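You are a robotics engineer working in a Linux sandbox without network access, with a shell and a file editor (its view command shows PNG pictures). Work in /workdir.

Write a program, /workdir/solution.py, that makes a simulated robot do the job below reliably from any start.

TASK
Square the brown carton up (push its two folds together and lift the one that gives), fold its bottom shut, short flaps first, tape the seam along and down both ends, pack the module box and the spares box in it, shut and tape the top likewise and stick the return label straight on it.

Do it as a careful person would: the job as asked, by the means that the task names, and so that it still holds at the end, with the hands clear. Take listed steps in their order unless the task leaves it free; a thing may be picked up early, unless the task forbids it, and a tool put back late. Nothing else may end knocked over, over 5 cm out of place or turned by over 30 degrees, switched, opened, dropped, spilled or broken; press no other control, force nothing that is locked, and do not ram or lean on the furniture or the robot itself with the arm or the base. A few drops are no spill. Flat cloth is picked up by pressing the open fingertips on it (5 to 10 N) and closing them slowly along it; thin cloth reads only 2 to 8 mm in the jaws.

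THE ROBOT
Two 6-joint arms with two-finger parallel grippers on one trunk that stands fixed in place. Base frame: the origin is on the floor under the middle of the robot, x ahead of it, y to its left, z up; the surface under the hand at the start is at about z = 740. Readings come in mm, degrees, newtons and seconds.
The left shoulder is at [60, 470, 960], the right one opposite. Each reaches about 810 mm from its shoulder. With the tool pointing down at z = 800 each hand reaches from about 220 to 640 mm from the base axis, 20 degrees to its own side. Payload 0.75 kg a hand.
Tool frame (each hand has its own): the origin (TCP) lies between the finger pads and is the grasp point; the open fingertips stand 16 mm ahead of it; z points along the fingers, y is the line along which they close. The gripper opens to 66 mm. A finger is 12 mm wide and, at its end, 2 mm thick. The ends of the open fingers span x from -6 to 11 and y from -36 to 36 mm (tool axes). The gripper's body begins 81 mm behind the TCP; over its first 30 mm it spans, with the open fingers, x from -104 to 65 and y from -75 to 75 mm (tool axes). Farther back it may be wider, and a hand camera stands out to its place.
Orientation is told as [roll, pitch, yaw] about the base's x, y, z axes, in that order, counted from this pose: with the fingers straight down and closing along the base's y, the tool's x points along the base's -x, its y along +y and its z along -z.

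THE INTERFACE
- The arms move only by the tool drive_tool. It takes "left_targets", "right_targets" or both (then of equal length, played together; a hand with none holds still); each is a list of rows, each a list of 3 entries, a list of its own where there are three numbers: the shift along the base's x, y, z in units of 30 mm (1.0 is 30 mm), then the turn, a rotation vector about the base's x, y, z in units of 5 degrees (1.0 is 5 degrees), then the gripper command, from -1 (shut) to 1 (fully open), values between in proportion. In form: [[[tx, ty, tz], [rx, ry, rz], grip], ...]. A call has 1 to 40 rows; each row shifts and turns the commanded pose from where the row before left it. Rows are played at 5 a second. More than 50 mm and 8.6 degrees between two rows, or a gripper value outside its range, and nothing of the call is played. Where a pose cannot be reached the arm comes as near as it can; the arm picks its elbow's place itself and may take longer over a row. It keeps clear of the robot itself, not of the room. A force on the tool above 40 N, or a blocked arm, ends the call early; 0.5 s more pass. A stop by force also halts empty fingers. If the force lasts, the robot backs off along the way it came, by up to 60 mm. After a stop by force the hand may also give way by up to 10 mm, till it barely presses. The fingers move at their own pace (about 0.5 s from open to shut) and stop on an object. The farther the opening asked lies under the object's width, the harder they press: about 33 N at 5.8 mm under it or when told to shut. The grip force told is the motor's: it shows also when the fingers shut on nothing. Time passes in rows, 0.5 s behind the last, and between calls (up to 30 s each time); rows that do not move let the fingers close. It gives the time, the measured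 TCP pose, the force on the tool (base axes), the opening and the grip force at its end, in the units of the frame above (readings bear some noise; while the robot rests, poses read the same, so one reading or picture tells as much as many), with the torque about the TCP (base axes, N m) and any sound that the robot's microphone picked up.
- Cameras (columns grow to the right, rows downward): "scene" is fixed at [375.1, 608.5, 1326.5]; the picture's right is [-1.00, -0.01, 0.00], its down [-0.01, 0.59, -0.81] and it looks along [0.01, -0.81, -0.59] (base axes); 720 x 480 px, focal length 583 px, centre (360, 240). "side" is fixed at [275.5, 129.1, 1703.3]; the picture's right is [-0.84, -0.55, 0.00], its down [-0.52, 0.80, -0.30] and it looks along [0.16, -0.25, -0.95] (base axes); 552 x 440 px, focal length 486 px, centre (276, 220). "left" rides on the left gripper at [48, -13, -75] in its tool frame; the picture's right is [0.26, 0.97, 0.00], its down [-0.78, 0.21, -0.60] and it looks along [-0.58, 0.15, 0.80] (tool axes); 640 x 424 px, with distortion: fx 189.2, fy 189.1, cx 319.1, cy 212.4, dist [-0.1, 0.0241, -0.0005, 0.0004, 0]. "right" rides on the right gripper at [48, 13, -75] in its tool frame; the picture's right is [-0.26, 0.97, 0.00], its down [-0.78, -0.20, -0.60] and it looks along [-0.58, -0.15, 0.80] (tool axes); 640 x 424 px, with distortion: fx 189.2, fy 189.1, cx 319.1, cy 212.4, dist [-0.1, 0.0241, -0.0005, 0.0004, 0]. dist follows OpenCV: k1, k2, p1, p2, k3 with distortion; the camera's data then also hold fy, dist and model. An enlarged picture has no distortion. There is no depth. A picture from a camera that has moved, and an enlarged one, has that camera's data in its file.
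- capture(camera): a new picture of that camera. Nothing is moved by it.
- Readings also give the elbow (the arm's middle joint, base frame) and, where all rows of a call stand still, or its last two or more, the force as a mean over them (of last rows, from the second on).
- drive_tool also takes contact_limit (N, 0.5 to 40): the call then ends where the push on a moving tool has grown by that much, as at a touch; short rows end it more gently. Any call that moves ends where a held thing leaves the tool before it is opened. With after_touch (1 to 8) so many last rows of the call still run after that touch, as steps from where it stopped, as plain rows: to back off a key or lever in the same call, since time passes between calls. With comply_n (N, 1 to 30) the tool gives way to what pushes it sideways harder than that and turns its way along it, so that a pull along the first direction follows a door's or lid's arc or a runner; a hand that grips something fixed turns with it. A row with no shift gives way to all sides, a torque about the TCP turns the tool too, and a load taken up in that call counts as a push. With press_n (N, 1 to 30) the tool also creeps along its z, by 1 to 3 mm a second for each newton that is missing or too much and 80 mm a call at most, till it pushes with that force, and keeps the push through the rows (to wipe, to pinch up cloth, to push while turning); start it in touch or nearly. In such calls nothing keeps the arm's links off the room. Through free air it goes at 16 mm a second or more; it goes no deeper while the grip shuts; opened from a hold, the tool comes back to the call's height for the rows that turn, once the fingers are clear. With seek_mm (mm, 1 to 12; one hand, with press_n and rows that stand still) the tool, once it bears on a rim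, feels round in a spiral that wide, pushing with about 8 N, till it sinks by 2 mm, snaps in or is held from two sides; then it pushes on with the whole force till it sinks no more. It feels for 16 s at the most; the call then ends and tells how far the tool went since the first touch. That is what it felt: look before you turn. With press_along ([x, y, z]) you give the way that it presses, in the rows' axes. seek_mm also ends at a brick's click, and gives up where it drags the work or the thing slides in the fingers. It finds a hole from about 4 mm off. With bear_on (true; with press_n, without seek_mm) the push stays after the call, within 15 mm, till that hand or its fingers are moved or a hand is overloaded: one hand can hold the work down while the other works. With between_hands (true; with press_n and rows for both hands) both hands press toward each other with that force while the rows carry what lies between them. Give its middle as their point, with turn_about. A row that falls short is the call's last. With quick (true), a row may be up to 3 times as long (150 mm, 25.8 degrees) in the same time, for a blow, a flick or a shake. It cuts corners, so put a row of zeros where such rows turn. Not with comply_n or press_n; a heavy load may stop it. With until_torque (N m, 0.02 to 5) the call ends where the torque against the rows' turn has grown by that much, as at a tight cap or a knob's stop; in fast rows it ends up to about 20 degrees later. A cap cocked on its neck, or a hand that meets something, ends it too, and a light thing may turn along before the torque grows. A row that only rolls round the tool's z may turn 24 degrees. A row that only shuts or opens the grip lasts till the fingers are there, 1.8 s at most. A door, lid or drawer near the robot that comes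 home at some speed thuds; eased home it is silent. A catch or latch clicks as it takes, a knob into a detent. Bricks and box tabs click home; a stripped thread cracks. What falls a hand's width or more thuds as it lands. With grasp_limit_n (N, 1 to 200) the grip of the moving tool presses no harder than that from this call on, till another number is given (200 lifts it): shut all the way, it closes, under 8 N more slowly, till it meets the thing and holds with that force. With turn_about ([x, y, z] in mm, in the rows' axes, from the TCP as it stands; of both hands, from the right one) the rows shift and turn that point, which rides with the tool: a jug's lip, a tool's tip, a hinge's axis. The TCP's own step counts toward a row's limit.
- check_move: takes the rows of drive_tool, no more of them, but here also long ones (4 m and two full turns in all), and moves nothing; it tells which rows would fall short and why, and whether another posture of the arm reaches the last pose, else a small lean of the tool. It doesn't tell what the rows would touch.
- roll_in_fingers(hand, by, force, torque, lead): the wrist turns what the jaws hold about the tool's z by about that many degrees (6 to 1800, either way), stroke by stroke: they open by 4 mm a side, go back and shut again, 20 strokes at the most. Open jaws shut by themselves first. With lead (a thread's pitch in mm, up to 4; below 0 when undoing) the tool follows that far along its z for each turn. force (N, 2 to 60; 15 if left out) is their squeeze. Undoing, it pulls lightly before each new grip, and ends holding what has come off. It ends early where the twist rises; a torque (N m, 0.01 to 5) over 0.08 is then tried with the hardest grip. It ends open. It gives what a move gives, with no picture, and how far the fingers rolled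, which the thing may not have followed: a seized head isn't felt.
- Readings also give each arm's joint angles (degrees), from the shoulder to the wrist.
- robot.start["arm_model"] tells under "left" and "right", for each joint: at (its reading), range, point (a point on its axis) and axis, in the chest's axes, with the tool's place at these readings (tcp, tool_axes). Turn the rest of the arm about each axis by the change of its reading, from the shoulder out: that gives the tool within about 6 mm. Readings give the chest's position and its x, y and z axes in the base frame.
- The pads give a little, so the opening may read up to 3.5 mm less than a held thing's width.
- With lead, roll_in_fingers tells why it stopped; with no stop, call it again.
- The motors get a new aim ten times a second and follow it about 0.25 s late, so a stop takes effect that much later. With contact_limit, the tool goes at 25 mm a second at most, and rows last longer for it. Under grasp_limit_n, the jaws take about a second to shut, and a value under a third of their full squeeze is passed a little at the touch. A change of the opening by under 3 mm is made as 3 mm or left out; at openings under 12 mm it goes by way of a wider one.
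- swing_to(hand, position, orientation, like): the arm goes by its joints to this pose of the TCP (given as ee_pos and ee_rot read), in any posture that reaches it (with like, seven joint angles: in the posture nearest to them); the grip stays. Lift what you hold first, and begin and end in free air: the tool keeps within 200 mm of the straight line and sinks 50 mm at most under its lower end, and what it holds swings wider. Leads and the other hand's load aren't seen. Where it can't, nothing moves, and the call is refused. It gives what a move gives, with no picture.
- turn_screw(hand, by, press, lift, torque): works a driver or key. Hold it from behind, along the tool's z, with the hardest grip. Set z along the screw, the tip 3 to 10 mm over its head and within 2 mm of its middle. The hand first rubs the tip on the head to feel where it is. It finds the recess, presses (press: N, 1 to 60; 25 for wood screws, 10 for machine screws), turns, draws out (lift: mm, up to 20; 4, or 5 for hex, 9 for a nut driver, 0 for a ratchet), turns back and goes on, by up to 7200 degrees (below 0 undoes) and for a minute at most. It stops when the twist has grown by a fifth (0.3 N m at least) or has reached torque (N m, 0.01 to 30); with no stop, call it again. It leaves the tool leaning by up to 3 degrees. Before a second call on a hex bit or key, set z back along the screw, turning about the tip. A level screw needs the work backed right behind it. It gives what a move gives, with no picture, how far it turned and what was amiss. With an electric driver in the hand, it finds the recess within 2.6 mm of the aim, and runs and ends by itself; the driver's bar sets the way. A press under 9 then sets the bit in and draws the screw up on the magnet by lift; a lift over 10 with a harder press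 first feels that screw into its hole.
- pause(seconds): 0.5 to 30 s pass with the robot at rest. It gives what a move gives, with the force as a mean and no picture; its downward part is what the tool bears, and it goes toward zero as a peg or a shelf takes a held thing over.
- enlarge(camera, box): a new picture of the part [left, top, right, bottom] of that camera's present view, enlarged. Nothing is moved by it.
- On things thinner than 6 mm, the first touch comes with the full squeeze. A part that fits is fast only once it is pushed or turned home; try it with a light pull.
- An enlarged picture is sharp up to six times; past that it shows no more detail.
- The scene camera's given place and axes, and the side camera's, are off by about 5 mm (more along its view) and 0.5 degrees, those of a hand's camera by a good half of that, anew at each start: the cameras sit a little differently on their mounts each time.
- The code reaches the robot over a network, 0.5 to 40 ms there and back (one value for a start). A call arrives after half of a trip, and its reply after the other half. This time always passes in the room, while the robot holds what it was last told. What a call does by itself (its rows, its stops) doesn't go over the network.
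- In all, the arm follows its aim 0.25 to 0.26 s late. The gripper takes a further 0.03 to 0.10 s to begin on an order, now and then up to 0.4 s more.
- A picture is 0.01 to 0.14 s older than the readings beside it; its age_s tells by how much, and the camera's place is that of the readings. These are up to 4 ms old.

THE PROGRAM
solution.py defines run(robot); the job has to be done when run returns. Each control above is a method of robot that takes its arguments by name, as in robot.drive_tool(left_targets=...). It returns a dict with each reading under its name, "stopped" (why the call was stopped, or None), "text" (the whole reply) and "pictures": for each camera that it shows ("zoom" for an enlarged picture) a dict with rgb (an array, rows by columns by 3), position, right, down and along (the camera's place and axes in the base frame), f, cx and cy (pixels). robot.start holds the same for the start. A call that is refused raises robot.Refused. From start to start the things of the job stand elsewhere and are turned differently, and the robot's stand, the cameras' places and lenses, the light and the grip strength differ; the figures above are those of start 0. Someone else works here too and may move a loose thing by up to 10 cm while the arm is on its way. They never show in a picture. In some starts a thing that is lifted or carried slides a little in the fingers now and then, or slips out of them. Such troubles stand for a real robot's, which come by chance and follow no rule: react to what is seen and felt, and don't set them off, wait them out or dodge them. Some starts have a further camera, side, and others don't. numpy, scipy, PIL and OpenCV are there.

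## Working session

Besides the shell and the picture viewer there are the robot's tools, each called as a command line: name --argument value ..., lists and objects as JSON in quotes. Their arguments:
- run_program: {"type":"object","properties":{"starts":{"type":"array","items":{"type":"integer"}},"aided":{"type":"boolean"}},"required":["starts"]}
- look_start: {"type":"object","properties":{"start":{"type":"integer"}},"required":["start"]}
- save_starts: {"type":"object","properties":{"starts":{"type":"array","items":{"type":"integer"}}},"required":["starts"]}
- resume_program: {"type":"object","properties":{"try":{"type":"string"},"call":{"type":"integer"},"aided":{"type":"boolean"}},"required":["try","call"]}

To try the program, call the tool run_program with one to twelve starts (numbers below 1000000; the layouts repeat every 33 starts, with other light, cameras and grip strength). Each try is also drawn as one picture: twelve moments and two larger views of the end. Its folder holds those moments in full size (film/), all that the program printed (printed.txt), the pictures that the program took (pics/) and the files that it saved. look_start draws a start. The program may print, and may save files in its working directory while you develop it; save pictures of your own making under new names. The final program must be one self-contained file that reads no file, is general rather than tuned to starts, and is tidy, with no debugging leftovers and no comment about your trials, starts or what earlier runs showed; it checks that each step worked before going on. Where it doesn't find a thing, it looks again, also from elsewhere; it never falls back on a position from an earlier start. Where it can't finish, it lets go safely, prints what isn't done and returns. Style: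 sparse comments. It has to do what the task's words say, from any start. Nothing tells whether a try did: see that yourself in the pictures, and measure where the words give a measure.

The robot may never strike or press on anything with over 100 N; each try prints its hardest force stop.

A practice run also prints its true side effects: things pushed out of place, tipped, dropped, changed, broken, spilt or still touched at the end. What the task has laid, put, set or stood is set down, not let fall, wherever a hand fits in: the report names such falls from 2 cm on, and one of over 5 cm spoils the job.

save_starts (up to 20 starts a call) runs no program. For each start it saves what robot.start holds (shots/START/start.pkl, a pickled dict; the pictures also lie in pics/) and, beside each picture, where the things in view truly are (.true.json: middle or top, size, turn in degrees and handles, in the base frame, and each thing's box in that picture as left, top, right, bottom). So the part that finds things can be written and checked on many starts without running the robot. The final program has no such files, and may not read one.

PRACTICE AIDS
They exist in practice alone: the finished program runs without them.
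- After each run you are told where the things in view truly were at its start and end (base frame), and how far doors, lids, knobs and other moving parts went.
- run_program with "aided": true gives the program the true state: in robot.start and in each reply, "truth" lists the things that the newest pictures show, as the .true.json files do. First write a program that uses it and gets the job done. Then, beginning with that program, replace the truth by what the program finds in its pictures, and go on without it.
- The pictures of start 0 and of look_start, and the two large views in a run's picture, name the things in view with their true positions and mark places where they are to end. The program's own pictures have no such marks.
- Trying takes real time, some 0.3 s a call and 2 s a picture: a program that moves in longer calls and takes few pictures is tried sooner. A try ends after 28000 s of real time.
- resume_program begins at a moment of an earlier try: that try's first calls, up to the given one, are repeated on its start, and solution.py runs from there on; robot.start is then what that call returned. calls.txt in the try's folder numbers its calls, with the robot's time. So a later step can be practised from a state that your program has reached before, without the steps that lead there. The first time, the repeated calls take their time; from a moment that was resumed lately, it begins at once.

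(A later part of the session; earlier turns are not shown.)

```bash
cd /workdir; sed -n 1,290p src/job.py
```

```text
# ---------------------------------------------------------------- the job

SLACK = np.zeros(3)


def part(ways, i, j=None): return {h: way[i:j] for h, way in ways.items()}


class Job(Watcher):
    def __init__(self, robot):
        super().__init__(robot)
        self.label, self.held, self.hold, self.attempt = return_label(), None, None, 0
        self.pushes = 0

    def grasp(self, h, thing, plan, width, weight, idle=None, **limit):
        """Take a thing; the way that plan() gives comes down to the grasp in its third pose."""
        arm, way = self.arm[h], self.approach(thing, lambda: {h: plan()}, idle)[h]
        self.move(h, way[1], hold=1)
        self.settle(h, within=2)
        self.confirm(thing)
        self.move(h, way[2], step=8, hold=1)
        if norm(arm.miss()) > 7:
            raise Trouble(f'the fingers do not get down round the {thing.name}')
        self.move(h, grip=-1, rows=6, **limit)
        if abs(arm.width() - width) > 4:
            raise Trouble(f'the {thing.name} is not between the fingers')
        self.held = h, thing, way[:3]
        self.away.append(thing)
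        arm.bear(weight, at(inv(way[2]) @ thing.pose(), cloud(thing.local, 40)))
        self.move(h, way[1::-1], step=12, hold=1)
        return way

    def set_down(self, T):
        h, thing, _ = self.held
        arm = self.arm[h]
        self.move(h, up(T, 18), step=15)
        arm.bear()
        self.move(h, T, step=5, hold=1)
        if not arm.gripping() or arm.miss()[2] > 12:
            raise Trouble(f'the {thing.name} does not come down in its place')
        self.move(h, grip=min(1, arm.width() / 33 - 0.15), rows=4, grasp_limit_n=200)
        self.held = None
        self.away.remove(thing)
        self.move(h, up(T, 60), step=15)

    def put_back(self):
        h, _, way = self.held
        self.enter(**{h: way})
        self.set_down(way[2])

    def carry(self, h, thing, Q, target=None):
        """Bring a box to the pose Q, which rides with the thing `target` if there is one."""
        def plan():
            found = plan_carry(h, thing, Q, self.room(thing))
            if not found:
                raise Trouble(f'the {thing.name} is out of reach')
            return found

        self.move(h, grip=1)
        way = self.grasp(h, thing, plan, thing.size[1] - 1, 1.5, other(h), grasp_limit_n=18)
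        grip = inv(way[2]) @ thing.pose()
        Q = way[5] @ grip
        self.move(h, way[3:5], step=20, hold=1)
        if target:
            Q = inv(target.pose()) @ Q
            self.locate(target, self.looks())
            Q = target.pose() @ Q
        T = Q @ inv(self.in_hand(h, thing, grip, other(h)))
        self.move(h, up(T, max(way[4][2, 3] - T[2, 3], 30)))
        self.settle(h, within=2)
        self.set_down(T)
        thing.x = A([*Q[:2, 3], yaw_of(Q)])
        self.move(h, up(T, max(way[4][2, 3] - T[2, 3], 60)))

    def park(self, thing, keep_out, wanted=None):
        h, Q = plan_parking(thing, self.room(thing), keep_out, self.front, wanted)
        self.carry(h, thing, Q)
        self.find(thing)

    def clear_away(self, clouds, later=()):
        """Set the boxes aside that lie in the way of these clouds of points."""
        zone = Room(footprint(*clouds), [])
        for thing in self.boxes:
            if thing not in self.away and zone(at(thing.pose(), cloud(thing.local, 10))).min() < 12:
                self.park(thing, footprint(*clouds, *later))

    def drag(self, x):
        self.go(gl=-1, gr=-1)
        ways = self.approach(self.carton, lambda: dragging(self.carton.pose(), place(x), self.room(self.carton)))
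        self.go(**{h: up(way[1], 14) for h, way in ways.items()})
        self.go(**part(ways, 1, 2), step=6)
        self.go(fl=-5 * EZ, fr=-5 * EZ, rows=2, hold=1)
        ways = {h: [up(T, self.arm[h].miss()[2]) for T in way[1:-1]] for h, way in ways.items()}
        self.go(**part(ways, 0, 1), **{'f' + h[0]: 2.5 * unit(tip(way[-1]) - tip(way[-2])) - 5 * EZ for h, way in ways.items()}, rows=2)
        self.go(**part(ways, 1), step=12, hold=1)
        self.go(**{h: up(arm.pose(), 60) for h, arm in self.arm.items()}, fl=SLACK, fr=SLACK)
        self.carton = flat_carton(x)
        self.review()

    def make_room(self):
        for slack in (0, 2, 4, 6, 8):
            room, flat = self.room(self.carton, *self.boxes), flat_carton(self.carton.x[:3])
            plan = plan_squaring(flat, self.boxes, room, self.front, self.station, slack)
            if plan:
                x, clouds = plan
                tube = Tube('inverted', self.station, 90, [90] * 4)
                self.clear_away(clouds, flip_clouds(tube, *plan_flip(tube, room, self.front)))
                if (x == flat.x).all():
                    return
                self.drag(x)
        raise Trouble('there is no room to square the carton up')

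    def wall_angle(self): return 1.5 if self.carton.state == 'flat' else self.carton.x[3]

    def square_up(self):
        if self.wall_angle() > 83 - self.attempt:
            return
        self.make_room()
        carton, planned, a = self.carton, self.carton.x, self.wall_angle()
        self.go(gl=-1, gr=-1)
        self.approach(carton, lambda: squaring(carton.pose()))
        if norm(carton.x[:3] - planned[:3]) > 25:
            raise Trouble('the carton has moved')
        L, R = self.touch_folds(a)
        self.lift_fold(L, R, self.push_folds(R, a))
        self.carton = Tube('lying', carton.x, 85)
        self.review()
        if self.wall_angle() <= 82 - self.attempt:
            raise Trouble('the walls do not stand square')

    def touch_folds(self, a):
        """Set a fingertip against each fold; returns the carton's pose as each hand feels it."""
        C = self.carton.pose()
        self.go(left=at_left_fold(C, -110, 28), right=at_right_fold(C, 254, 22))
        self.settle(*HANDS)
        self.confirm(self.carton)
        self.go(left=at_left_fold(C, -109, 5), right=at_right_fold(C, 254, 5), step=4, hold=1)
        L = up(C, self.feel('left') - BENCH - 1.5)
        self.go(left=at_left_fold(L, -109, 1), fl=-8 * EZ)
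        R = up(C, self.feel('right') - BENCH + (0, 1.5, -1)[self.pushes % 3]) @ tf([-8, 0, 0])
        self.go(right=[tf(d * C[:3, 0]) @ lifting(R, a) for d in (16, 11)], step=4 + a / 4, hold=1)
        self.settle('right', within=0.8)
        self.go(right=lifting(R, a), step=4, hold=1)
        self.pushes += 1
        return L, R

    def push_folds(self, R, a):
        """Raise the right fold a little and push till it gives; returns the angle of the walls then."""
        def span(): return norm(tip(self.left.pose()) - tip(self.right.pose()))

        ex, b = R[:3, 0], min(a + 22, 90)
        self.go(fl=7 * ex - 8 * EZ, fr=10 * closing(R, a), rows=6, hold=1)
        before = span()
        self.go(right=arc(R, a, b), fr=10 * closing(R, b), step=5, hold=1)
        for force in (14, 18, 22, 26):
            if span() > before - 5:
                self.go(fl=0.75 * force * ex - 8 * EZ, fr=force * closing(R, b), rows=3, hold=1)
        if span() > before - 5:
            self.go(right=lifting(R, a), fl=SLACK, fr=SLACK, step=8)
            raise Trouble('the folds do not give')
        return b

    def lift_fold(self, L, R, a):
        """From the upright on, the left hand is in the way, and the right one holds the carton by pressing down."""
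        ex, b = R[:3, 0], min(a + 15, 92)
        self.go(right=arc(R, a, b), fr=11 * closing(R, b), fl=7 * ex - 8 * EZ, step=8)
        self.go(right=arc(R, b, 95), fr=9 * closing(R, 95), fl=6 * ex - 8 * EZ, step=10, hold=1)
        self.go(fr=-6 * ex - 18 * EZ, rows=3, hold=1)
        self.go(left=squaring(L)['left'][3:], fl=SLACK)
        self.go(right=arc(R, 95, OVERBEND), fr=-16 * EZ, step=8, hold=2)
        for force in (20, 24, 28):
            if tip(self.right.pose())[2] > at(R, right_fold(OVERBEND))[2] + 4:
                self.go(fr=-force * EZ, rows=2, hold=2)
        self.go(right=arc(R, OVERBEND, 115), fr=SLACK, step=10)
        self.go(right=arc(up(R, 2), 115, 88), step=10)
        self.go(right=up(self.right.goal, 12), step=4)
        self.go(right=tf(50 * ex + 60 * EZ) @ self.right.goal)

    def stand(self):
        tube, arm = self.carton, self.right
        if tube.state == 'lying':
            self.clear_away([tube_cloud(tube, standing(tube, self.station)[1])])
            self.go(gr=1)
            way = self.approach(tube, lambda: {'right': standing(tube, self.station)[0]}, 'left')['right']
            self.go(right=way[1], step=15)
            self.settle('right')
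            self.confirm(tube)
            self.go(right=way[2:4], step=12, hold=1)
            self.pinch('right')
            arm.bear(1.1, at(inv(way[3]), [tube.middle()[:3, 3]]))
            self.go(right=way[4:-2], step=15, hold=1)
            arm.bear()
            self.go(right=way[-2], step=5, hold=1)
            self.go(gr=-0.3, rows=4)
            self.go(right=way[-1], step=15)
            self.carton = Tube('inverted', self.station, tube.x[3])
            self.find(self.carton)
        self.slide()

    def measure(self):
        if not self.locate(self.carton, self.looks()) and not self.attempt:
            raise Trouble('the carton is not where it should be')
        return self.carton.rim()

    def fold_short_flaps(self):
        """The right hand stays on both of them."""
        tube = self.carton

        def ways():
            U = tube.rim()
            return {'left': [up(short_left(U, -15), 70), short_left(U, -15), short_left(U, 105)],
                    'right': [up(short_right(U, -12), 50), short_right(U, -12), on_both_short(U)]}

        self.go(gl=-1, gr=1)
        way = self.approach(tube, ways)
        self.confirm(tube)
        self.go(**part(way, 1, 2))
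        U = tube.rim()
        ex = U[:3, 0]
        self.go(left=short_left(U, 0), right=short_right(U, 0), step=8)
        self.go(left=short_left(U, 15), right=short_right(U, 15), fl=4 * ex, fr=-4 * ex, step=5)
        self.go(left=[short_left(U, a) for a in range(30, 106, 15)], right=[short_right(U, a) for a in range(30, 106, 15)],
                fl=-5 * EZ, fr=-4 * EZ, step=10)
        self.go(right=on_both_short(U), step=6, hold=1)
        self.go(left=[short_left(U, 60), up(short_left(U, -15), 45)], fl=SLACK, fr=-10 * EZ, hold=1)
        tube.x[[3, 5, 7]] = 89, 100, 100
        if not self.locate(tube, self.looks()):
            raise Trouble('the short flaps have not gone in')

    def cover_short_flaps(self):
        """A twist bends the left flap over them without pushing the carton away, and the right hand changes over to it."""
        tube = self.carton
        U = tube.rim()
        way, press = creasing(U, tube.x[6]), [long_flap(U, 'right', 1, a) for a in (58, 72, 90)]
        self.enter(U[2, 3] + 20, left=way)
        self.go(gl=0.1, rows=2)
        self.go(left=way[1], step=15, hold=1)
        self.pinch('left')
        self.go(left=way[2:8], fl=-5 * EZ, turn=4, hold=1)
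        self.go(right=up(self.right.goal, 110), fr=SLACK, step=15)
        self.go(left=way[8:12], fl=-7 * EZ, gr=-1, turn=4, hold=1)
        self.enter(U[2, 3] + 85, right=[back(press[0], 70), *press])
        self.go(left=way[12], right=up(press[0], 12), fl=SLACK)
        self.go(right=press[0], fr=-3 * EZ, step=4, hold=1)
        self.unpinch('left', grip=-0.35)
        self.go(right=press[1:], fr=-12 * EZ, step=6, hold=1)
        tube.x[5:] = 90

    def fold_long_flap(self, h):
        """The push is straight down, unless the other hand holds the carton."""
        tube, side, press = self.carton, -SIGN[h], self.arm[other(h)].push

        def on(a): return long_flap(tube.rim(), h, side, a)

        a = min(tube.x[5 + side], 75)
        self.move(h, grip=-1)
        self.enter(tube.rim()[2, 3] + 20, **{h: [back(on(a - 15), 65), on(a - 15), on(90)]})
        inward, a = -side * self.measure()[:3, 1] * press.any(), min(tube.x[5 + side], 75)
        self.move(h, on(a - 15))
        self.move(h, on(a), step=8)
        for b in (b for b in (-10, 15, 35, 52, 72, 90) if b > a + 5):
            force = min(1 + (b - a) / 4, 5 + b / 10) if b < 90 else 18
            self.move(h, on(b), push=force * (cd(b) * inward - sd(b) * EZ), step=6, hold=b // 90,
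                      **{'f' + other(h)[0]: press - 0.7 * force * cd(b) * inward})
        if abs(self.arm[h].miss()[2]) > 9:
            raise Trouble('a long flap has not gone down')
        tube.x[5 + side] = 90

    def fold_long_flaps(self):
        """The left hand stays on both of them."""
        tube = self.carton
        self.fold_long_flap('left')
        if self.right.push.any():
            self.go(right=up(self.right.goal, 100), fr=SLACK, step=15)
        self.fold_long_flap('right')
        U = tube.rim()
        self.go(left=up(self.left.goal, 7), fl=SLACK, step=4)
        self.go(left=up(on_both_long(U), 7), gl=1, step=8, hold=1)
        self.go(left=on_both_long(U), fl=-14 * EZ, step=3, hold=1)
        self.go(right=up(self.right.goal, 100), fr=SLACK)
        tube.x[3:] = 90
        self.stand_by('right', tube)
        self.carton = self.likeliest(self.looks(), [tube, *variants(tube)]) or tube
        if min(self.carton.x[[4, 6]]) < 75 or self.left.miss()[2] > 10:
            raise Trouble('a long flap stands open')

    def tape(self):
        """Roll the tape up one end, along the seam and down the other end; tells whether it was heard to run so."""
        U = self.carton.rim()
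```

```bash
cd /workdir; sed -n 290,520p src/job.py; cat src/arm.py
```

```text
        U = self.carton.rim()
        grip = self.in_hand('right', self.gun, inv(GUN_GRIP))

        def T(*p): return rolling(U, *p) @ inv(grip)
        def aside(z): return U @ tool([-70, 55, z], -50, 45)

        self.enter(right=[T(*p) for p in TAPE_PASS])
        grip = self.in_hand('right', self.gun, grip, 'left', 'scene')
        ex, self.right.point = U[:3, 0], at(grip, ROLLER + [0, 0, 29])
        self.go(right=T(132, -37, 35))
        self.settle('right')
        self.go(right=T(115, -37, 35), step=5)
        self.listen()
        self.go(fr=-6 * ex, fl=4 * ex - 14 * EZ, rows=4, hold=1)
        self.go(right=T(115, -4, 35), step=6)
        self.go(right=T(114, 22, 30), fr=SLACK, fl=-14 * EZ, step=4)
        near = self.listen()
        self.go(right=[T(92, 22, 22), T(90, 12, 20)], step=6)
        self.go(fr=-7 * EZ, rows=3, hold=1)
        self.go(right=T(25, 12, 10), fr=-2 * ex - 7 * EZ, step=8, hold=1)
        self.go(left=up(self.left.goal, 30), fl=SLACK, step=10)
        self.go(left=aside(35), gl=0)
        self.go(left=aside(3.5), step=8)
        self.go(fl=-16 * EZ, rows=3, hold=1)
        self.go(right=[T(-50, 12, -20), T(-90, 12, -44)], step=8, hold=1)
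        self.go(right=[T(-112, 15, -50), T(-124, 3, -55), T(-124, -14, -58)], fr=SLACK, fl=-3 * ex - 16 * EZ, step=5, hold=1)
        along = self.listen()
        self.go(right=T(-115, -14, -58), fr=6 * ex, rows=4, hold=1)
        self.go(right=T(-115, -45, -58), step=5, hold=1)
        self.go(right=T(-140, -45, -58), fr=SLACK, step=8)
        far = self.listen()
        self.right.point = TIP
        self.go(right=[T(-140, 50, -25), T(0, 70, 0)])
        return all('rip' in sound for sound in (near, along, far)) and ('snap' not in along or self.carton.taped)

    def seal(self):
        if max(self.carton.x[[4, 6]]) < 75:
            self.slide()
        if max(self.carton.x[[4, 6]]) < 41:
            self.fold_short_flaps()
            self.cover_short_flaps()
        self.fold_long_flaps()
        self.go(gr=0.5)
        self.grasp('right', self.gun, lambda: reaching_gun(self.gun.pose()), 21, 4.5)
        whole = self.tape()
        self.put_back()
        self.go(left=up(self.left.goal, 15), fl=SLACK, step=5)
        self.go(left=up(self.left.goal, 45), gl=1)
        self.review()
        if min(self.carton.x[[4, 6]]) < 78:
            raise Trouble('the tape does not hold the flaps')
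        self.carton = Tube(self.carton.state, self.carton.x, 90, [90] * 4, taped=True)
        if not whole:
            raise Trouble('the tape has not run from end to end')

    def turn_over(self):
        tube = self.carton
        if tube.state == 'upright':
            return
        x, sense = plan_flip(tube, self.room(tube, *self.boxes), self.front)
        self.clear_away(flip_clouds(tube, x, sense))
        self.go(gl=1, gr=1)
        ways = self.approach(tube, lambda: flipping(tube.x, x, sense)[0])
        path = flipping(tube.x, x, sense)[1]

        def squeeze(i, force=7): return {'f' + h[0]: -SIGN[h] * force * path[i][:3, :3] @ DIAGONAL for h in HANDS}

        self.go(**part(ways, 1, 2))
        self.settle(*HANDS)
        self.confirm(tube)
        self.go(**part(ways, 2, 3), step=6)
        self.go(**squeeze(0), rows=4, hold=1)
        self.go(**part(ways, 3, 5), step=15)
        self.go(**part(ways, 5, 14), **squeeze(11))
        self.go(**part(ways, 14, -3), **squeeze(-1), hold=1)
        self.go(**part(ways, -3, -2), step=6, hold=1)
        self.carton = Tube('upright', x)
        self.go(**squeeze(0, 0), rows=3)
        self.go(**part(ways, -2, -1), step=10)
        self.go(**part(ways, -1))
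        self.find(self.carton)

    def pinch(self, *hands):
        self.go(**{'g' + h[0]: -1 for h in hands}, rows=4)
        if not all(1 < self.arm[h].width() < 6 for h in hands):
            raise Trouble('the card is not between the fingers')

    def unpinch(self, *hands, grip=0.1):
        self.go(**{'g' + h[0]: grip for h in hands}, rows=3)
        self.go(**{h: back(self.arm[h].goal, 60) for h in hands})

    def slide(self):
        """Draw the open carton to the station, if it is not there."""
        tube = self.carton
        for _ in range(3):
            tube.face(self.station[2])
            if norm(tube.x[:2] - self.station[:2]) < 22 and abs(tube.x[2] - self.station[2]) < 9:
                return
            self.clear_away([tube_cloud(tube, [tube.middle(), tube.middle([*self.station, 90])])])
            self.go(gr=0.2)
            way = self.approach(tube, lambda: {'right': sliding(tube, self.station)}, 'left')['right']
            self.go(right=way[1], step=15, hold=1)
            self.pinch('right')
            self.go(right=way[2:], step=20, hold=1)
            tube.x[:3] = self.station
            self.unpinch('right')
            self.find(tube)
        raise Trouble('the carton does not come along')

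    def spread(self):
        """Bend both long flaps outward."""
        tube = self.carton
        self.go(gl=0.2, gr=0.2)
        ways = self.approach(tube, lambda: spreading(tube))
        self.go(**part(ways, 1, 2), step=15, hold=1)
        self.pinch(*HANDS)
        self.go(**part(ways, 2), hold=1)
        self.go(**{h: way[-2:-5:-1] for h, way in ways.items()})
        tube.x[[4, 6]] = -27
        self.unpinch(*HANDS)
        self.find(tube)

    def open_up(self):
        self.slide()
        self.spread()
        self.slide()

    def pack(self, thing):
        tube = self.carton
        Q = up(tube.pose(), 7 + sum(t.size[2] for t in self.boxes if t in self.away))

        def plan(P=None): return plan_carry('right', thing, Q, self.room(thing), P)

        self.find(thing)
        if (np.abs(at(inv(Q), thing.pose()[:3, 3]))[:2] > [100, 70]).any():
            if not plan():
                self.park(thing, 0 * self.unknown, plan)
            self.carry('right', thing, Q, tube)
        self.away.append(thing)

    def peel(self):
        feeder = self.feeder
        self.find(feeder)
        hold = label_hold(up(feeder.pose(), 75), label_place(self.carton.rim()))
        self.go(gl=-0.2)
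        way = self.approach(feeder, lambda: {'left': peeling(up(feeder.pose(), 75), hold)}, 'right')['left']
        self.go(left=way[1])
        self.settle('left')
        self.confirm(feeder)
        self.go(left=way[2], step=8, hold=1)
        self.go(gl=-1, rows=4)
        self.go(left=way[3], step=4, hold=1)
        self.go(left=way[4], step=6, hold=1)
        self.go(left=way[5], step=15, hold=1)
        self.in_hand('left', self.label, label_grip(hold), 'right', 'scene')
        self.hold = hold

    def stick(self):
        tube, hold = self.carton, self.hold
        self.left.bear(0, at(label_grip(hold), self.label.local[0]))
        way = self.approach(tube, lambda: {'left': laying(label_place(tube.rim()), hold)}, 'right')['left']
        self.left.bear()
        Q = label_place(tube.rim())

        def over(y, z): return Q @ tool([0, y, z], -90, 25)

        def pat(*places):
            for y in places:
                self.go(right=over(y, 15), step=15)
                self.go(right=over(y, 3), step=6)
                self.go(fr=-6 * EZ, rows=2, hold=1)
                self.go(right=up(self.right.goal, 12), fr=SLACK)

        self.go(left=up(way[1], 14))
        self.settle('left')
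        self.in_hand('left', self.label, label_grip(hold), 'right', 'scene')
        self.go(left=way[1:], step=4, hold=1)
        self.go(gr=0.1)
        self.enter(right=[over(40, 60), over(-40, 0)])
        pat(40, 15)
        self.go(left=on_label(Q, -35, 14, hold, 62), gl=-0.6, rows=4)
        self.go(left=on_label(Q, -70, 14, hold, 62), step=5, hold=1)
        self.go(left=on_label(Q, -120, 80, hold, 62))
        pat(-10, -30, -44)
        self.go(right=over(-44, 90))
        self.find(tube)

    def let_go(self):
        """Release what is pinched, draw the hands back, and put back what has been taken up."""
        keep = self.held[0] if self.held else 'left' if self.hold else None
        for h, arm in self.arm.items():
            arm.relax()
            arm.point = TIP
            if h != keep or self.held and not arm.gripping():
                arm.bear()
            if h != keep and arm.gripping():
                self.move(h, grip=min(1, arm.width() / 33 - 0.3), rows=3, grasp_limit_n=200)
        for h, arm in self.arm.items():
            with suppress(Trouble):
                self.move(h, tf(50 * np.maximum(-arm.goal[:3, 2], [-1, -1, 0.5])) @ arm.goal, step=12, hold=1)
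        if self.held and self.arm[keep].gripping():
            self.put_back()
        elif self.held:
            self.move(keep, grip=1, grasp_limit_n=200)
            self.away.remove(self.held[1])
            self.held = None

    def steps(self):
        return [('finding the things', self.survey), ('squaring the carton up', self.square_up), ('standing it on end', self.stand),
                ('shutting and taping its bottom', self.seal), ('turning it over', self.turn_over), ('spreading its flaps', self.open_up),
                *((f'packing the {thing.name}', lambda thing=thing: self.pack(thing)) for thing in self.boxes),
                ('shutting and taping its top', self.seal), ('peeling the label off', self.peel), ('sticking it on', self.stick)]


def run(robot):
    job = Job(robot)
    steps = job.steps()
    for i, (what, step) in enumerate(steps):
        for job.attempt in range(6):
            try:
                if job.attempt and i:
                    job.review()
                step()
                break
            except Trouble as why:
                print(f'Trouble with {what}: {why}')
                with suppress(Trouble):
                    job.let_go()
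        else:
            print('Not done:', ', '.join(what for what, _ in steps[i:]))
            return

# ---------------------------------------------------------------- moving the arms

class Arm:
    """One arm. `goal` is where the tool should truly be, `aim` is what the motors were told for that."""

    def __init__(self, side, reply):
        self.side, self.reply = side, reply
        self.camera, self.offset, self.foot = Camera(side), np.zeros(6), np.eye(4)
        self.bias, self.trim, self.way = np.zeros(6), np.zeros(6), np.zeros(6)
        self.push, self.point, self.load = np.zeros(3), TIP, (0, np.zeros(3))
        self.grip, self.adrift, self.outline = 1.0, False, OUTLINE
        self.q = self.joints()
        self.goal = self.pose()
        self.aim = tf(self.goal[:3, 3] + [1, 0, 7.5], DOWN)

    def read(self):
        R = Rotation.from_euler('xyz', self.reply[self.side + '_ee_rot'], degrees=True).as_matrix()
        return tf(self.reply[self.side + '_ee_pos'], R @ DOWN)

    def joints(self):
        rough = np.delete(A(self.reply[self.side + '_joint angles'], float), 2)
        q = follow(self.side, self.read(), rough)
        return q if q is not None and np.abs(q - rough).max() < 0.5 else rough

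    def reach(self, q): return self.foot @ fk(self.side, q)
    def pose(self): return self.reach(self.joints() + self.offset)
    def width(self): return self.reply[self.side + '_gripper_width']
    def gripping(self): return self.width() > 33 * (1 + self.grip) + 1
    def miss(self): return tip(self.pose()) - tip(self.goal)

    def bear(self, weight=0.0, points=np.zeros((0, 3))):
        """Allow for a held thing, given by points in the tool's frame."""
        self.load, self.outline = (weight, points.sum(0) / max(len(points), 1)), np.vstack([OUTLINE, points])

    def angles(self, T, near=None):
        q = follow(self.side, inv(self.foot) @ T, self.q if near is None else near)
        if q is None:
            raise Trouble(f'the {self.side} arm does not reach that far')
        return q

    def calibrate(self):
        self.q = self.q + self.camera.error[:6] - self.offset
        self.offset, self.foot = self.camera.error[:6].copy(), foot(self.side, self.camera.error)
        self.goal = self.reach(self.q)

    def aim_for(self, q):
        ahead = lead(self.side, q, self.push, self.point, self.load) + FRICTION * self.way + self.bias + self.trim
        return fk(self.side, q - self.offset + ahead)

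    def vet(self, way):
        q = self.q
        for T in way:
            q, last = self.angles(T, q), q
            if min((q - LIMITS[0]).min(), (LIMITS[1] - q).min()) < 0 or np.abs(q - last).max() > 45:
                raise Trouble(f'the {self.side} arm is at the end of a joint')

    def advance(self, T, push):
        q = self.angles(T)
        self.way = np.clip(self.way + (q - self.q) / 0.2, -1, 1)
        self.q, self.goal, self.push = q, T, push
        return self.aim_for(q)

    def relax(self):
        """Take the place where the tool is for its goal."""
        self.q = self.joints() + self.offset
        self.goal, self.push, self.way, self.trim = self.pose(), np.zeros(3), np.zeros(6), np.zeros(6)

    def restart(self):
        """Carry on from where a stopped call has left the arm."""
        self.relax()
        self.aim, self.adrift = self.aim_for(self.q), True

    def correct(self, gain):
        """Learn from the miss at rest in free air; returns what is left of it, joint by joint."""
        e = self.angles(self.goal) - self.angles(self.pose())
        if self.adrift:
            self.aim, self.adrift = fk(self.side, self.angles(self.foot @ self.aim) - e), False
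            return 0 * e
        if abs(self.q[4]) > 20:
            self.bias += gain * np.clip(e, -1, 1)
        return e


class Arms:
    def __init__(self, robot):
        self.robot, self.scene, self.heard = robot, Camera('scene'), ''
        self.arm = {h: Arm(h, robot.start) for h in HANDS}
        self.left, self.right = self.arm['left'], self.arm['right']

    def call(self, name, **args):
        try:
            reply = getattr(self.robot, name)(**args)
        except self.robot.Refused as why:
            raise Trouble(f'{name} was refused: {why}')
        if 'left_ee_pos' in reply:
            self.left.reply = self.right.reply = reply
        self.heard += str(reply.get('heard') or '')
        return reply

    def go(self, left=None, right=None, gl=None, gr=None, fl=None, fr=None, step=30.0, turn=6.0, rows=1, hold=0, **more):
        """Move through the poses given for each hand, with grips gl, gr, while the pushes change to fl, fr."""
        ways, pushes = {}, {}
        for arm, way, grip, push in zip((self.left, self.right), (left, right), (gl, gr), (fl, fr)):
            if way is not None or grip is not None or push is not None:
                ways[arm] = [arm.goal] + (way if isinstance(way, list) else [arm.goal if way is None else way])
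                pushes[arm] = arm.push, arm.push if push is None else A(push, float)
                arm.grip = arm.grip if grip is None else grip
        poses = []
        for i in range(max(map(len, ways.values())) - 1):
            legs = {arm: (way[min(i, len(way) - 1)], way[min(i + 1, len(way) - 1)]) for arm, way in ways.items()}
            n = max(max(rows, norm(b[:3, 3] - a[:3, 3]) / step, norm(turn_between(a, b)) / turn) for a, b in legs.values())
            n = int(np.ceil(n - 1e-6))
            poses += [{arm: blend(a, b, (j + 1) / n) for arm, (a, b) in legs.items()} for j in range(n)]
        steps = [{arm: (T, pushes[arm][0] + (pushes[arm][1] - pushes[arm][0]) * (i + 1) / len(poses))
                  for arm, T in row.items()} for i, row in enumerate(poses)]
        for arm in ways:
            arm.vet([row[arm] for row in poses])
        played = [r for row in steps + steps[-1:] * hold for r in self.rows(row)]
        for i in range(0, len(played), 40):
            targets = {arm.side + '_targets': [row[arm] for row in played[i:i + 40]] for arm in ways}
            self.check(self.call('drive_tool', **targets, **more), ways)

    @staticmethod
    def rows(row):
        moves = {}
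        for arm, (T, push) in row.items():
            aim = arm.advance(T, push)
            moves[arm], arm.aim = (aim[:3, 3] - arm.aim[:3, 3], turn_between(arm.aim, aim)), aim
        n = int(max(max(norm(d) / 49, norm(r) / 8.4) for d, r in moves.values())) + 1
        return [{arm: [(d / 30 / n).tolist(), (r / 5 / n).tolist(), float(arm.grip)] for arm, (d, r) in moves.items()}] * n

    def check(self, reply, arms):
        if reply['stopped']:
            self.left.restart()
            self.right.restart()
            raise Trouble(reply['stopped'])
        if 'out of reach' in reply['text']:
            far = max(norm(arm.miss()) for arm in arms) > 12
            for arm in arms:
                arm.restart()
            if far:
                raise Trouble('an arm fell short of its goal')
        for arm in arms:
            arm.q = follow(arm.side, inv(arm.foot) @ arm.goal, arm.joints() + arm.offset)

    def move(self, h, way=None, grip=None, push=None, **more):
        self.go(**{h: way, 'g' + h[0]: grip, 'f' + h[0]: push}, **more)

    def hop(self, arm, q):
        """A short move by the joints, for where the wrist passes its singular posture."""
        arm.way = np.zeros(6)
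        T = arm.aim_for(q)
        angles = Rotation.from_matrix(T[:3, :3] @ DOWN).as_euler('xyz', degrees=True)
        reply = self.call('swing_to', hand=arm.side, position=T[:3, 3].tolist(), orientation=angles.tolist(),
                          like=np.insert(q - arm.offset, 2, 0).tolist())
        arm.aim, arm.goal, arm.q = T, arm.reach(q), q
        self.check(reply, [arm])

    def enter(self, floor=None, **ways):
        """Go over all things, or above `floor`, to the start of each hand's way, in the wrist posture that suits all of it."""
        under = self.room().floor if floor is None else lambda P: floor
        paths = {}
        for h, way in ways.items():
            arm = self.arm[h]
            way = [inv(arm.foot) @ T for T in way]
            spare, flip = ease(h, way)
            if spare < 1:
                raise Trouble(f'the {h} arm cannot get there')
            arm.trim = np.zeros(6)
            paths[h] = swing(h, arm.q, ik(h, way[0], flip), under, arm.outline)
        for hands in self.order(paths):
            rest = {}
            for h in hands:
                arm, Q = self.arm[h], paths[h]
                if Q[0, 4] * Q[-1, 4] < 0 or np.abs(Q[:, 4]).min() < 4:
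                    near = np.flatnonzero(np.abs(Q[:, 4]) < 10)
                    i, j = near[0], min(near[-1] + 1, len(Q) - 1)
                    if i:
                        self.move(h, [arm.reach(q) for q in Q[:i]])
                    self.hop(arm, Q[j])
                    Q = Q[j:]
                rest[h] = [arm.reach(q) for q in Q]
            self.go(**rest, hold=1)
        for h in ways:
            self.arm[h].correct(0.15)

    def order(self, paths):
        """Whether the arms go these paths together or one after the other, so that they keep apart."""
        if len(paths) < 2:
            return [list(paths)]
        P = {h: [arm_cloud(h, [q], self.arm[h].outline) for q in [*Q[::2], Q[-1]]] for h, Q in paths.items()}
        whole = {h: np.vstack(P[h]) for h in HANDS}
        if gap(*whole.values()) > 40:
            return [HANDS]
        h = max(HANDS, key=lambda h: min(gap(whole[h], P[other(h)][0]), gap(whole[other(h)], P[h][-1])))
        return [[h], [other(h)]]

    def settle(self, *hands, within=1.2):
        """Trim the aim till the hands rest on their goals."""
        for _ in range(3):
            off = [arm for arm in map(self.arm.get, hands)
                   if max(norm(arm.miss()), norm(turn_between(arm.goal, arm.pose()))) > within]
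            if not off:
                return
            for arm in off:
                e = np.clip(arm.correct(0), -3, 3)
                turning = np.abs(e) > 0.12
                arm.trim += e * np.where(turning & (e * arm.way < 0), 0.5, 1)
                arm.way = np.where(turning, np.sign(e), arm.way)
            self.go(**{arm.side: arm.goal for arm in off}, hold=1)

    def feel(self, h):
        """Lower the fingertips till they bear on something; returns their height there."""
        arm = self.arm[h]
        free = arm.miss()[2]
        for _ in range(12 if free < 10 else 0):
            self.move(h, up(arm.goal, -1.5), hold=1)
            if arm.miss()[2] > free + 1.6:
                return tip(arm.pose())[2]
        raise Trouble(f'the {h} hand does not find the bench')

    def listen(self):
        """The sounds since the last time of listening."""
        heard, self.heard = self.heard, ''
        return heard

    def look(self, h):
        picture, arm = self.call('capture', camera=h)['pictures'][h], self.arm.get(h)
        return View(picture, arm.camera, arm.joints(), arm.read()) if arm else View(picture, self.scene)
```

```bash
cd /workdir; cat src/ways.py; grep -n "cover_" runs/105*/log.txt | cut -c1-150 | tail -22
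```

```text
# ---------------------------------------------------------------- the ways of the hands

def bearing(h, p): return np.degrees(np.arctan2(*(A(p)[:2] - SHOULDER[h][:2])[::-1]))
def spare(ways): return min(ease(h, way)[0] for h, way in ways.items())


def easiest(h, ways, enough=12, room=None, avoid=None):
    """The first way with enough to spare in the joints, and to the room and the points to avoid; or else the best."""
    best = -999, None
    for way in ways:
        score = ease(h, way)[0]
        if room and score > best[0]:
            score = min(score, room(hand_cloud(way)).min() - 5)
        if avoid is not None and score > max(best[0], 0):
            score = min(score, gap(avoid, swept(h, way)) / 4)
        best = max(best, (score, way), key=lambda pair: pair[0])
        if best[0] > enough:
            break
    return best[1]


def dragging(C0, C1, room):
    """Two fingertips press on the flat carton and slide it from C0 to C1."""
    path, ways = [blend(C0, C1, s) for s in np.linspace(0, 1, 7)], {}
    for h, points in (('left', ([-45, -20, 12], [-45, 35, 12], [-82, -95, 11])), ('right', ([175, 0, 13], [175, 70, 12]))):
        tools = [tool(p, bearing(h, at(path[3], p)) - yaw_of(path[3]) + aside, tilt)
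                 for p in points for aside in (0, 25, -25) for tilt in (15, 30, 42)]
        ways[h] = easiest(h, ([up(C0 @ T, 70)] + [C @ T for C in path] + [up(C1 @ T, 60)] for T in tools), 24, room)
    return ways


OVERBEND = 135  # folded card springs back, so the walls are taken well past square


def at_left_fold(C, x, z, tilt=45): return C @ tool([x, -25, z], 0, tilt, 90)
def at_right_fold(C, x, z, tilt=26): return C @ tool([x, -25, z], 180, tilt, -90)
def right_fold(a): return A([100 + 140 * cd(a), 0, 3.5 + 140 * sd(a)])
def closing(C, a): return C[:3, :3] @ unit([-100, 0, 3.5] - right_fold(a))


def lifting(C, a):
    """The fingertips in the groove of the right fold, with the walls at the angle a."""
    x, _, z = right_fold(a) + 2 * A([cd(a / 2), 0, sd(a / 2)])
    return at_right_fold(C, x, z, np.interp(a, [0, 40, 80, 120], [26, 50, 50, 35]))


def arc(C, a0, a1): return [lifting(C, a) for a in np.linspace(a0, a1, int(abs(a1 - a0) / 5) + 2)[1:]]


def squaring(C):
    left = (-120, 90), (-110, 0), (-100, 0), (-115, 8), (-125, 40, 40), (-210, 190, 30)
    return {'left': [at_left_fold(C, *p) for p in left],
            'right': [at_right_fold(C, 262, 90), at_right_fold(C, 250, 0), *(lifting(C, a) for a in (0, 40, 80, 120, OVERBEND))]}


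def standing(tube, station):
    """The right hand pinches the upper wall of the lying tube and stands the tube on end; also the tube's poses."""
    M, E, a = tube.middle(), up(place(station), 120), tube.x[3]
    tipped = M @ tf([0, -73, -120], rx(-8)) @ tf([0, 73, 120])
    path = [up(blend(tipped, E, s), np.interp(s, [0, 0.3, 0.7, 1], [20, 55, 45, 15])) for s in np.linspace(0, 1, 11)] + [E]

    def pinch(depth, askew=0):
        return tf([70 * cd(a), 70 * sd(a) + 1.75, 120], rx(-askew)) @ tf([0, askew, 16 - depth], DOWN)

    way = [up(M @ pinch(-20, 18), 60), M @ pinch(-12, 18), M @ pinch(50, 18)] + [T @ pinch(88) for T in [tipped, *path, up(E, 105)]]
    return easiest('right', ([T @ tf(R=rz(roll)) for T in way] for roll in (0, 180))), path


def lookouts(h, p):
    """Poses from which that hand's camera sees p, from its own side."""
    return ([eye(p, far, bearing(h, p) + SIGN[h] * aside, tilt)]
            for far in (330, 400, 470) for tilt in (40, 50, 30, 60) for aside in (0, 15, -15, 30, -30))


DIAGONAL = unit([89.4, -59.4, 0])


def fork(M, h, tilt, out=0.0):
    """Open fingers astride one of the two upright edges on the carton's DIAGONAL."""
    head = 45 + 90 * SIGN[h]
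    return M @ tool(SIGN[h] * A([103.5, -73.5, 0]) + (33 - out - 6 * abs(cd(tilt))) * rz(head)[:, 0], head, tilt, 180)


def flipping(x0, x1, sense):
    """Both hands turn the carton over about its diagonal, from the place x0 to x1; also the carton's poses."""
    swerve = wrap(x1[2] - x0[2] + 67.2, 180)

    def pose(s, z):
        x = A(x0[:2]) + s * (A(x1[:2]) - x0[:2])
        return tf([*x, BENCH + z], rz(x0[2] + s * swerve) @ rv(sense * 180 * s * DIAGONAL)), 90 - 35 * cd(180 * s)

    over = [pose(s, np.interp(s, [0, 0.15, 0.7, 1], [167, 220, 220, 160])) for s in np.linspace(0, 1, 19)]
    path = [pose(0, 97), pose(0, 147), *over, pose(1, 90), pose(1, 70)]
    first, last = path[0][0], path[-1][0]
    return {h: [up(fork(first, h, 55, 45), 60), fork(first, h, 55, 35)] + [fork(M, h, tilt) for M, tilt in path]
            + [fork(last, h, 125, 35), up(fork(last, h, 125, 35), 100)] for h in HANDS}, [M for M, _ in path]


def on_flap(U, side, a, x, tilt=0, roll=0, r=45):
    """Fingers astride a long flap that is folded in by a."""
    return U @ tf([0, 71.75 * side, 0], rx(side * a)) @ tool([x, 0, r], 0, tilt, roll)


def creasing(U, a):
    """The left hand pinches its long flap and bends it in as far as the wrist goes."""
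    def way(end, tilt):
        poses = [on_flap(U, 1, b, -79, tilt) for b in (*np.linspace(a, 42, 7), *np.linspace(42, end, 5)[1:], 57)]
        return [up(back(poses[0], 60), 10), *poses]

    return easiest('left', (way(end, tilt) for end in (68, 62, 57) for tilt in (48, 55, 42)), 4)


def sliding(tube, station):
    """The right hand takes a long flap and draws the carton to the station."""
    U, V = tube.rim(), tube.rim([*station, 90])
    path = [U] + [up(blend(U, V, s), 3) for s in np.linspace(0, 1, 7)] + [V]
    grips = (on_flap(np.eye(4), side, tube.x[5 + side], 0, tilt, roll) for side in (-1, 1) for tilt in (0, -15, 15, -30, 30) for roll in (0, 180))
    return easiest('right', ([back(U @ G, 60)] + [T @ G for T in path] for G in grips))


def spreading(tube):
    def way(side, *grip):
        poses = [on_flap(tube.rim(), side, a, *grip) for a in np.linspace(tube.x[5 + side], -60, 7)]
        return [back(poses[0], 60), *poses]

    left = easiest('left', (way(1, x, tilt, 0, 52) for x, tilt in ((-50, 35), (-50, 45), (-40, 25))), 8)
    return {'left': left, 'right': easiest('right', (way(-1, 25, tilt, roll) for tilt in (-15, -30, -22) for roll in (0, 180)), 8)}


def over_flap(a, r):
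    """How far inward and up from its crease a fingertip lies on a flap that is folded in by a."""
    return r * sd(a) - 3.5 * cd(a), r * cd(a) + 3.5 * sd(a)


def short_left(U, a):
    i, z = over_flap(a, np.interp(a, [60, 105], [55, 38]))
    return U @ tool([i - 103.75, -38, z - 4], 0, np.interp(a, [0, 90], [35, 42]), 90)


def short_right(U, a):
    i, z = over_flap(a, 55)
    return U @ tf([68.75 - i, -3, z + 12], axes(-EZ, -EX))


def on_both_short(U): return U @ tf([0, -10, -4], axes(-EZ, -EX))
def on_both_long(U): return U @ tool([-55, 0, 5], 0, 40)


def long_flap(U, h, side, a):
    i, z = over_flap(a, np.interp(a, [20, 90], [57, 45]))
    y = side * (71.75 + np.interp(a, [-30, 0, 30], [18, 7, 2]) - i)
    return U @ (tool([-60, y, z], -30, 45) if h == 'left' else tool([10, y, z], 150, 25, 180))


def carrying(thing, P, Q, high, turn, tilt):
    """Take a box at P from above and set it down at Q."""
    G = tf(R=rz(turn)) @ tool([-15 + 1.3 * tilt, 0, thing.size[2] - 16], 0, tilt)
    return [up(P @ G, 75), up(P @ G, 28), P @ G, up(P @ G, BENCH + high - P[2, 3]), up(Q @ G, BENCH + high - Q[2, 3]), Q @ G]


GUN_GRIP = tf([-44, -17, 26], ry(-43) @ rz(180) @ DOWN)
TAPE_PASS = (150, 0, 25), (116, -45, 35), (116, 14, 30), (0, 14, 0), (-112, 14, -45), (-116, -60, -58), (-140, -60, -30), (-140, 50, -25)


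def reaching_gun(G):
    grips = [G @ tf(GUN_GRIP[:3, 3], rz(askew) @ GUN_GRIP[:3, :3]) for askew in (0, 3, -3, 6, -6)]
    return easiest('right', ([up(T, 55) @ tf(R=ry(pitch)), up(T, 28), T] for pitch in (8, 0) for T in grips), 5)


def rolling(U, x, z, lean):
    """The gun's pose with its roller at x, z in the plane of the seam."""
    R = rz(180) @ ry(-lean) @ np.column_stack([-EZ, -EX, EY])
    return U @ tf([x, 0, z], R) @ tf(-ROLLER - [0, 0, 29])


def on_label(P, y, z, hold, tilt=68): return P @ tool([0, y, z], 90 + hold[0], tilt, hold[1])
def label_grip(hold): return inv(on_label(np.eye(4), -35, 0, hold, 90))
def label_place(U): return U @ tf([0, -33, 1.75], rz(-90))


def peeling(P, hold):
    return [on_label(P, y, z, hold) for y, z in ((-100, 60), (-70, 8), (-35, 0), (-36, 12), (-45, 50), (-100, 110))]


def laying(Q, hold):
    """The label's far edge is set down first, and the label is lowered about it."""
    way = [on_label(Q, 50 - 85 * cd(a), 85 * sd(a) + 1, hold, 62 + a / 5) for a in (30, 25, 20, 15, 10, 6)]
    return [up(way[0], 52), *way]


def label_hold(P, Q):
    """How the left hand best takes the label from P to Q: how far askew, and which finger on top."""
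    def score(hold):
        (a, flipped), (b, still) = ease('left', peeling(P, hold)), ease('left', laying(Q, hold))
        return min(a, b, 8) + 4 * (flipped == still)

    return max([(askew, roll) for askew in (0, -10, 10, -20, 20) for roll in (90, -90)], key=score)
15:[175] cover_:1591 l [371 -46 1000] e[-0 0 -3] 1d F[6 -14 0] w0.0
17:[177] cover_:1592 l [371 -45 1001] e[-0 1 -3] 1d F[6 -13 -1] w35.9
19:[179] cover_:1593 l [406 -74 954] e[0 1 1] 0d F[-5 11 0] w35.9
22:[182] cover_:1595 l [385 -96 944] e[-1 -0 2] 1d F[-2 13 6] w2.5
24:[184] cover_:1596 r [422 -184 995] e[1 0 -3] 0d F[2 1 -5] w65.5
26:[186] cover_:1597 l [377 -105 925] e[-2 -1 0] 1d F[-0 6 9] w2.5 | r [422 -184 999] e[0 1 1] 0d F[2 1 -3] w0.0
28:[188] cover_:1598 r [453 -192 1000] e[-1 -1 -1] 1d F[-2 -1 2] w0.0
30:[190] cover_:1599 l [380 -102 933] e[-2 -0 1] 0d F[3 -20 1] w2.3 | r [445 -162 950] e[-0 0 0] 1d F[2 1 4] w0.0
32:[192] cover_:1600 r [446 -163 936] e[0 0 -2] 1d F[4 1 6] w0.0
36:[196] cover_:1602 r [439 -171 897] e[-4 -5 -15] 2d F[3 2 6] w0.0
319:[548] cover_:1591 l [424 -23 925] e[-0 -1 -5] 1d F[10 -8 -4] w0.0
321:[550] cover_:1591 l [424 -23 925] e[-0 -1 -5] 0d F[9 -9 -5] w0.0
323:[552] cover_:1592 l [423 -24 926] e[-1 -2 -3] 1d F[9 -10 -4] w35.9
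325:[554] cover_:1593 l [446 -66 882] e[0 -3 0] 1d F[-8 8 3] w35.9
328:[557] cover_:1595 l [414 -95 874] e[2 -1 1] 1d F[-2 12 8] w2.5
330:[559] cover_:1596 r [429 -183 928] e[-0 2 -2] 0d F[2 0 -5] w65.9
332:[561] cover_:1597 l [404 -104 855] e[0 -2 -1] 1d F[-2 10 12] w2.5 | r [429 -182 930] e[-0 3 0] 0d F[3 2 -5] w0.0
334:[563] cover_:1598 r [474 -194 933] e[0 0 0] 0d F[-0 -1 3] w0.0
336:[565] cover_:1599 l [407 -101 864] e[0 -1 0] 0d F[5 -20 -5] w2.5 | r [466 -165 882] e[-0 1 1] 0d F[3 -0 4] w0.0
338:[567] cover_:1600 r [466 -165 869] e[-1 0 -1] 1d F[3 1 5] w0.0
342:[571] cover_:1602 r [460 -170 840] e[-3 -1 -3] 1d F[1 -1 16] w0.0
```

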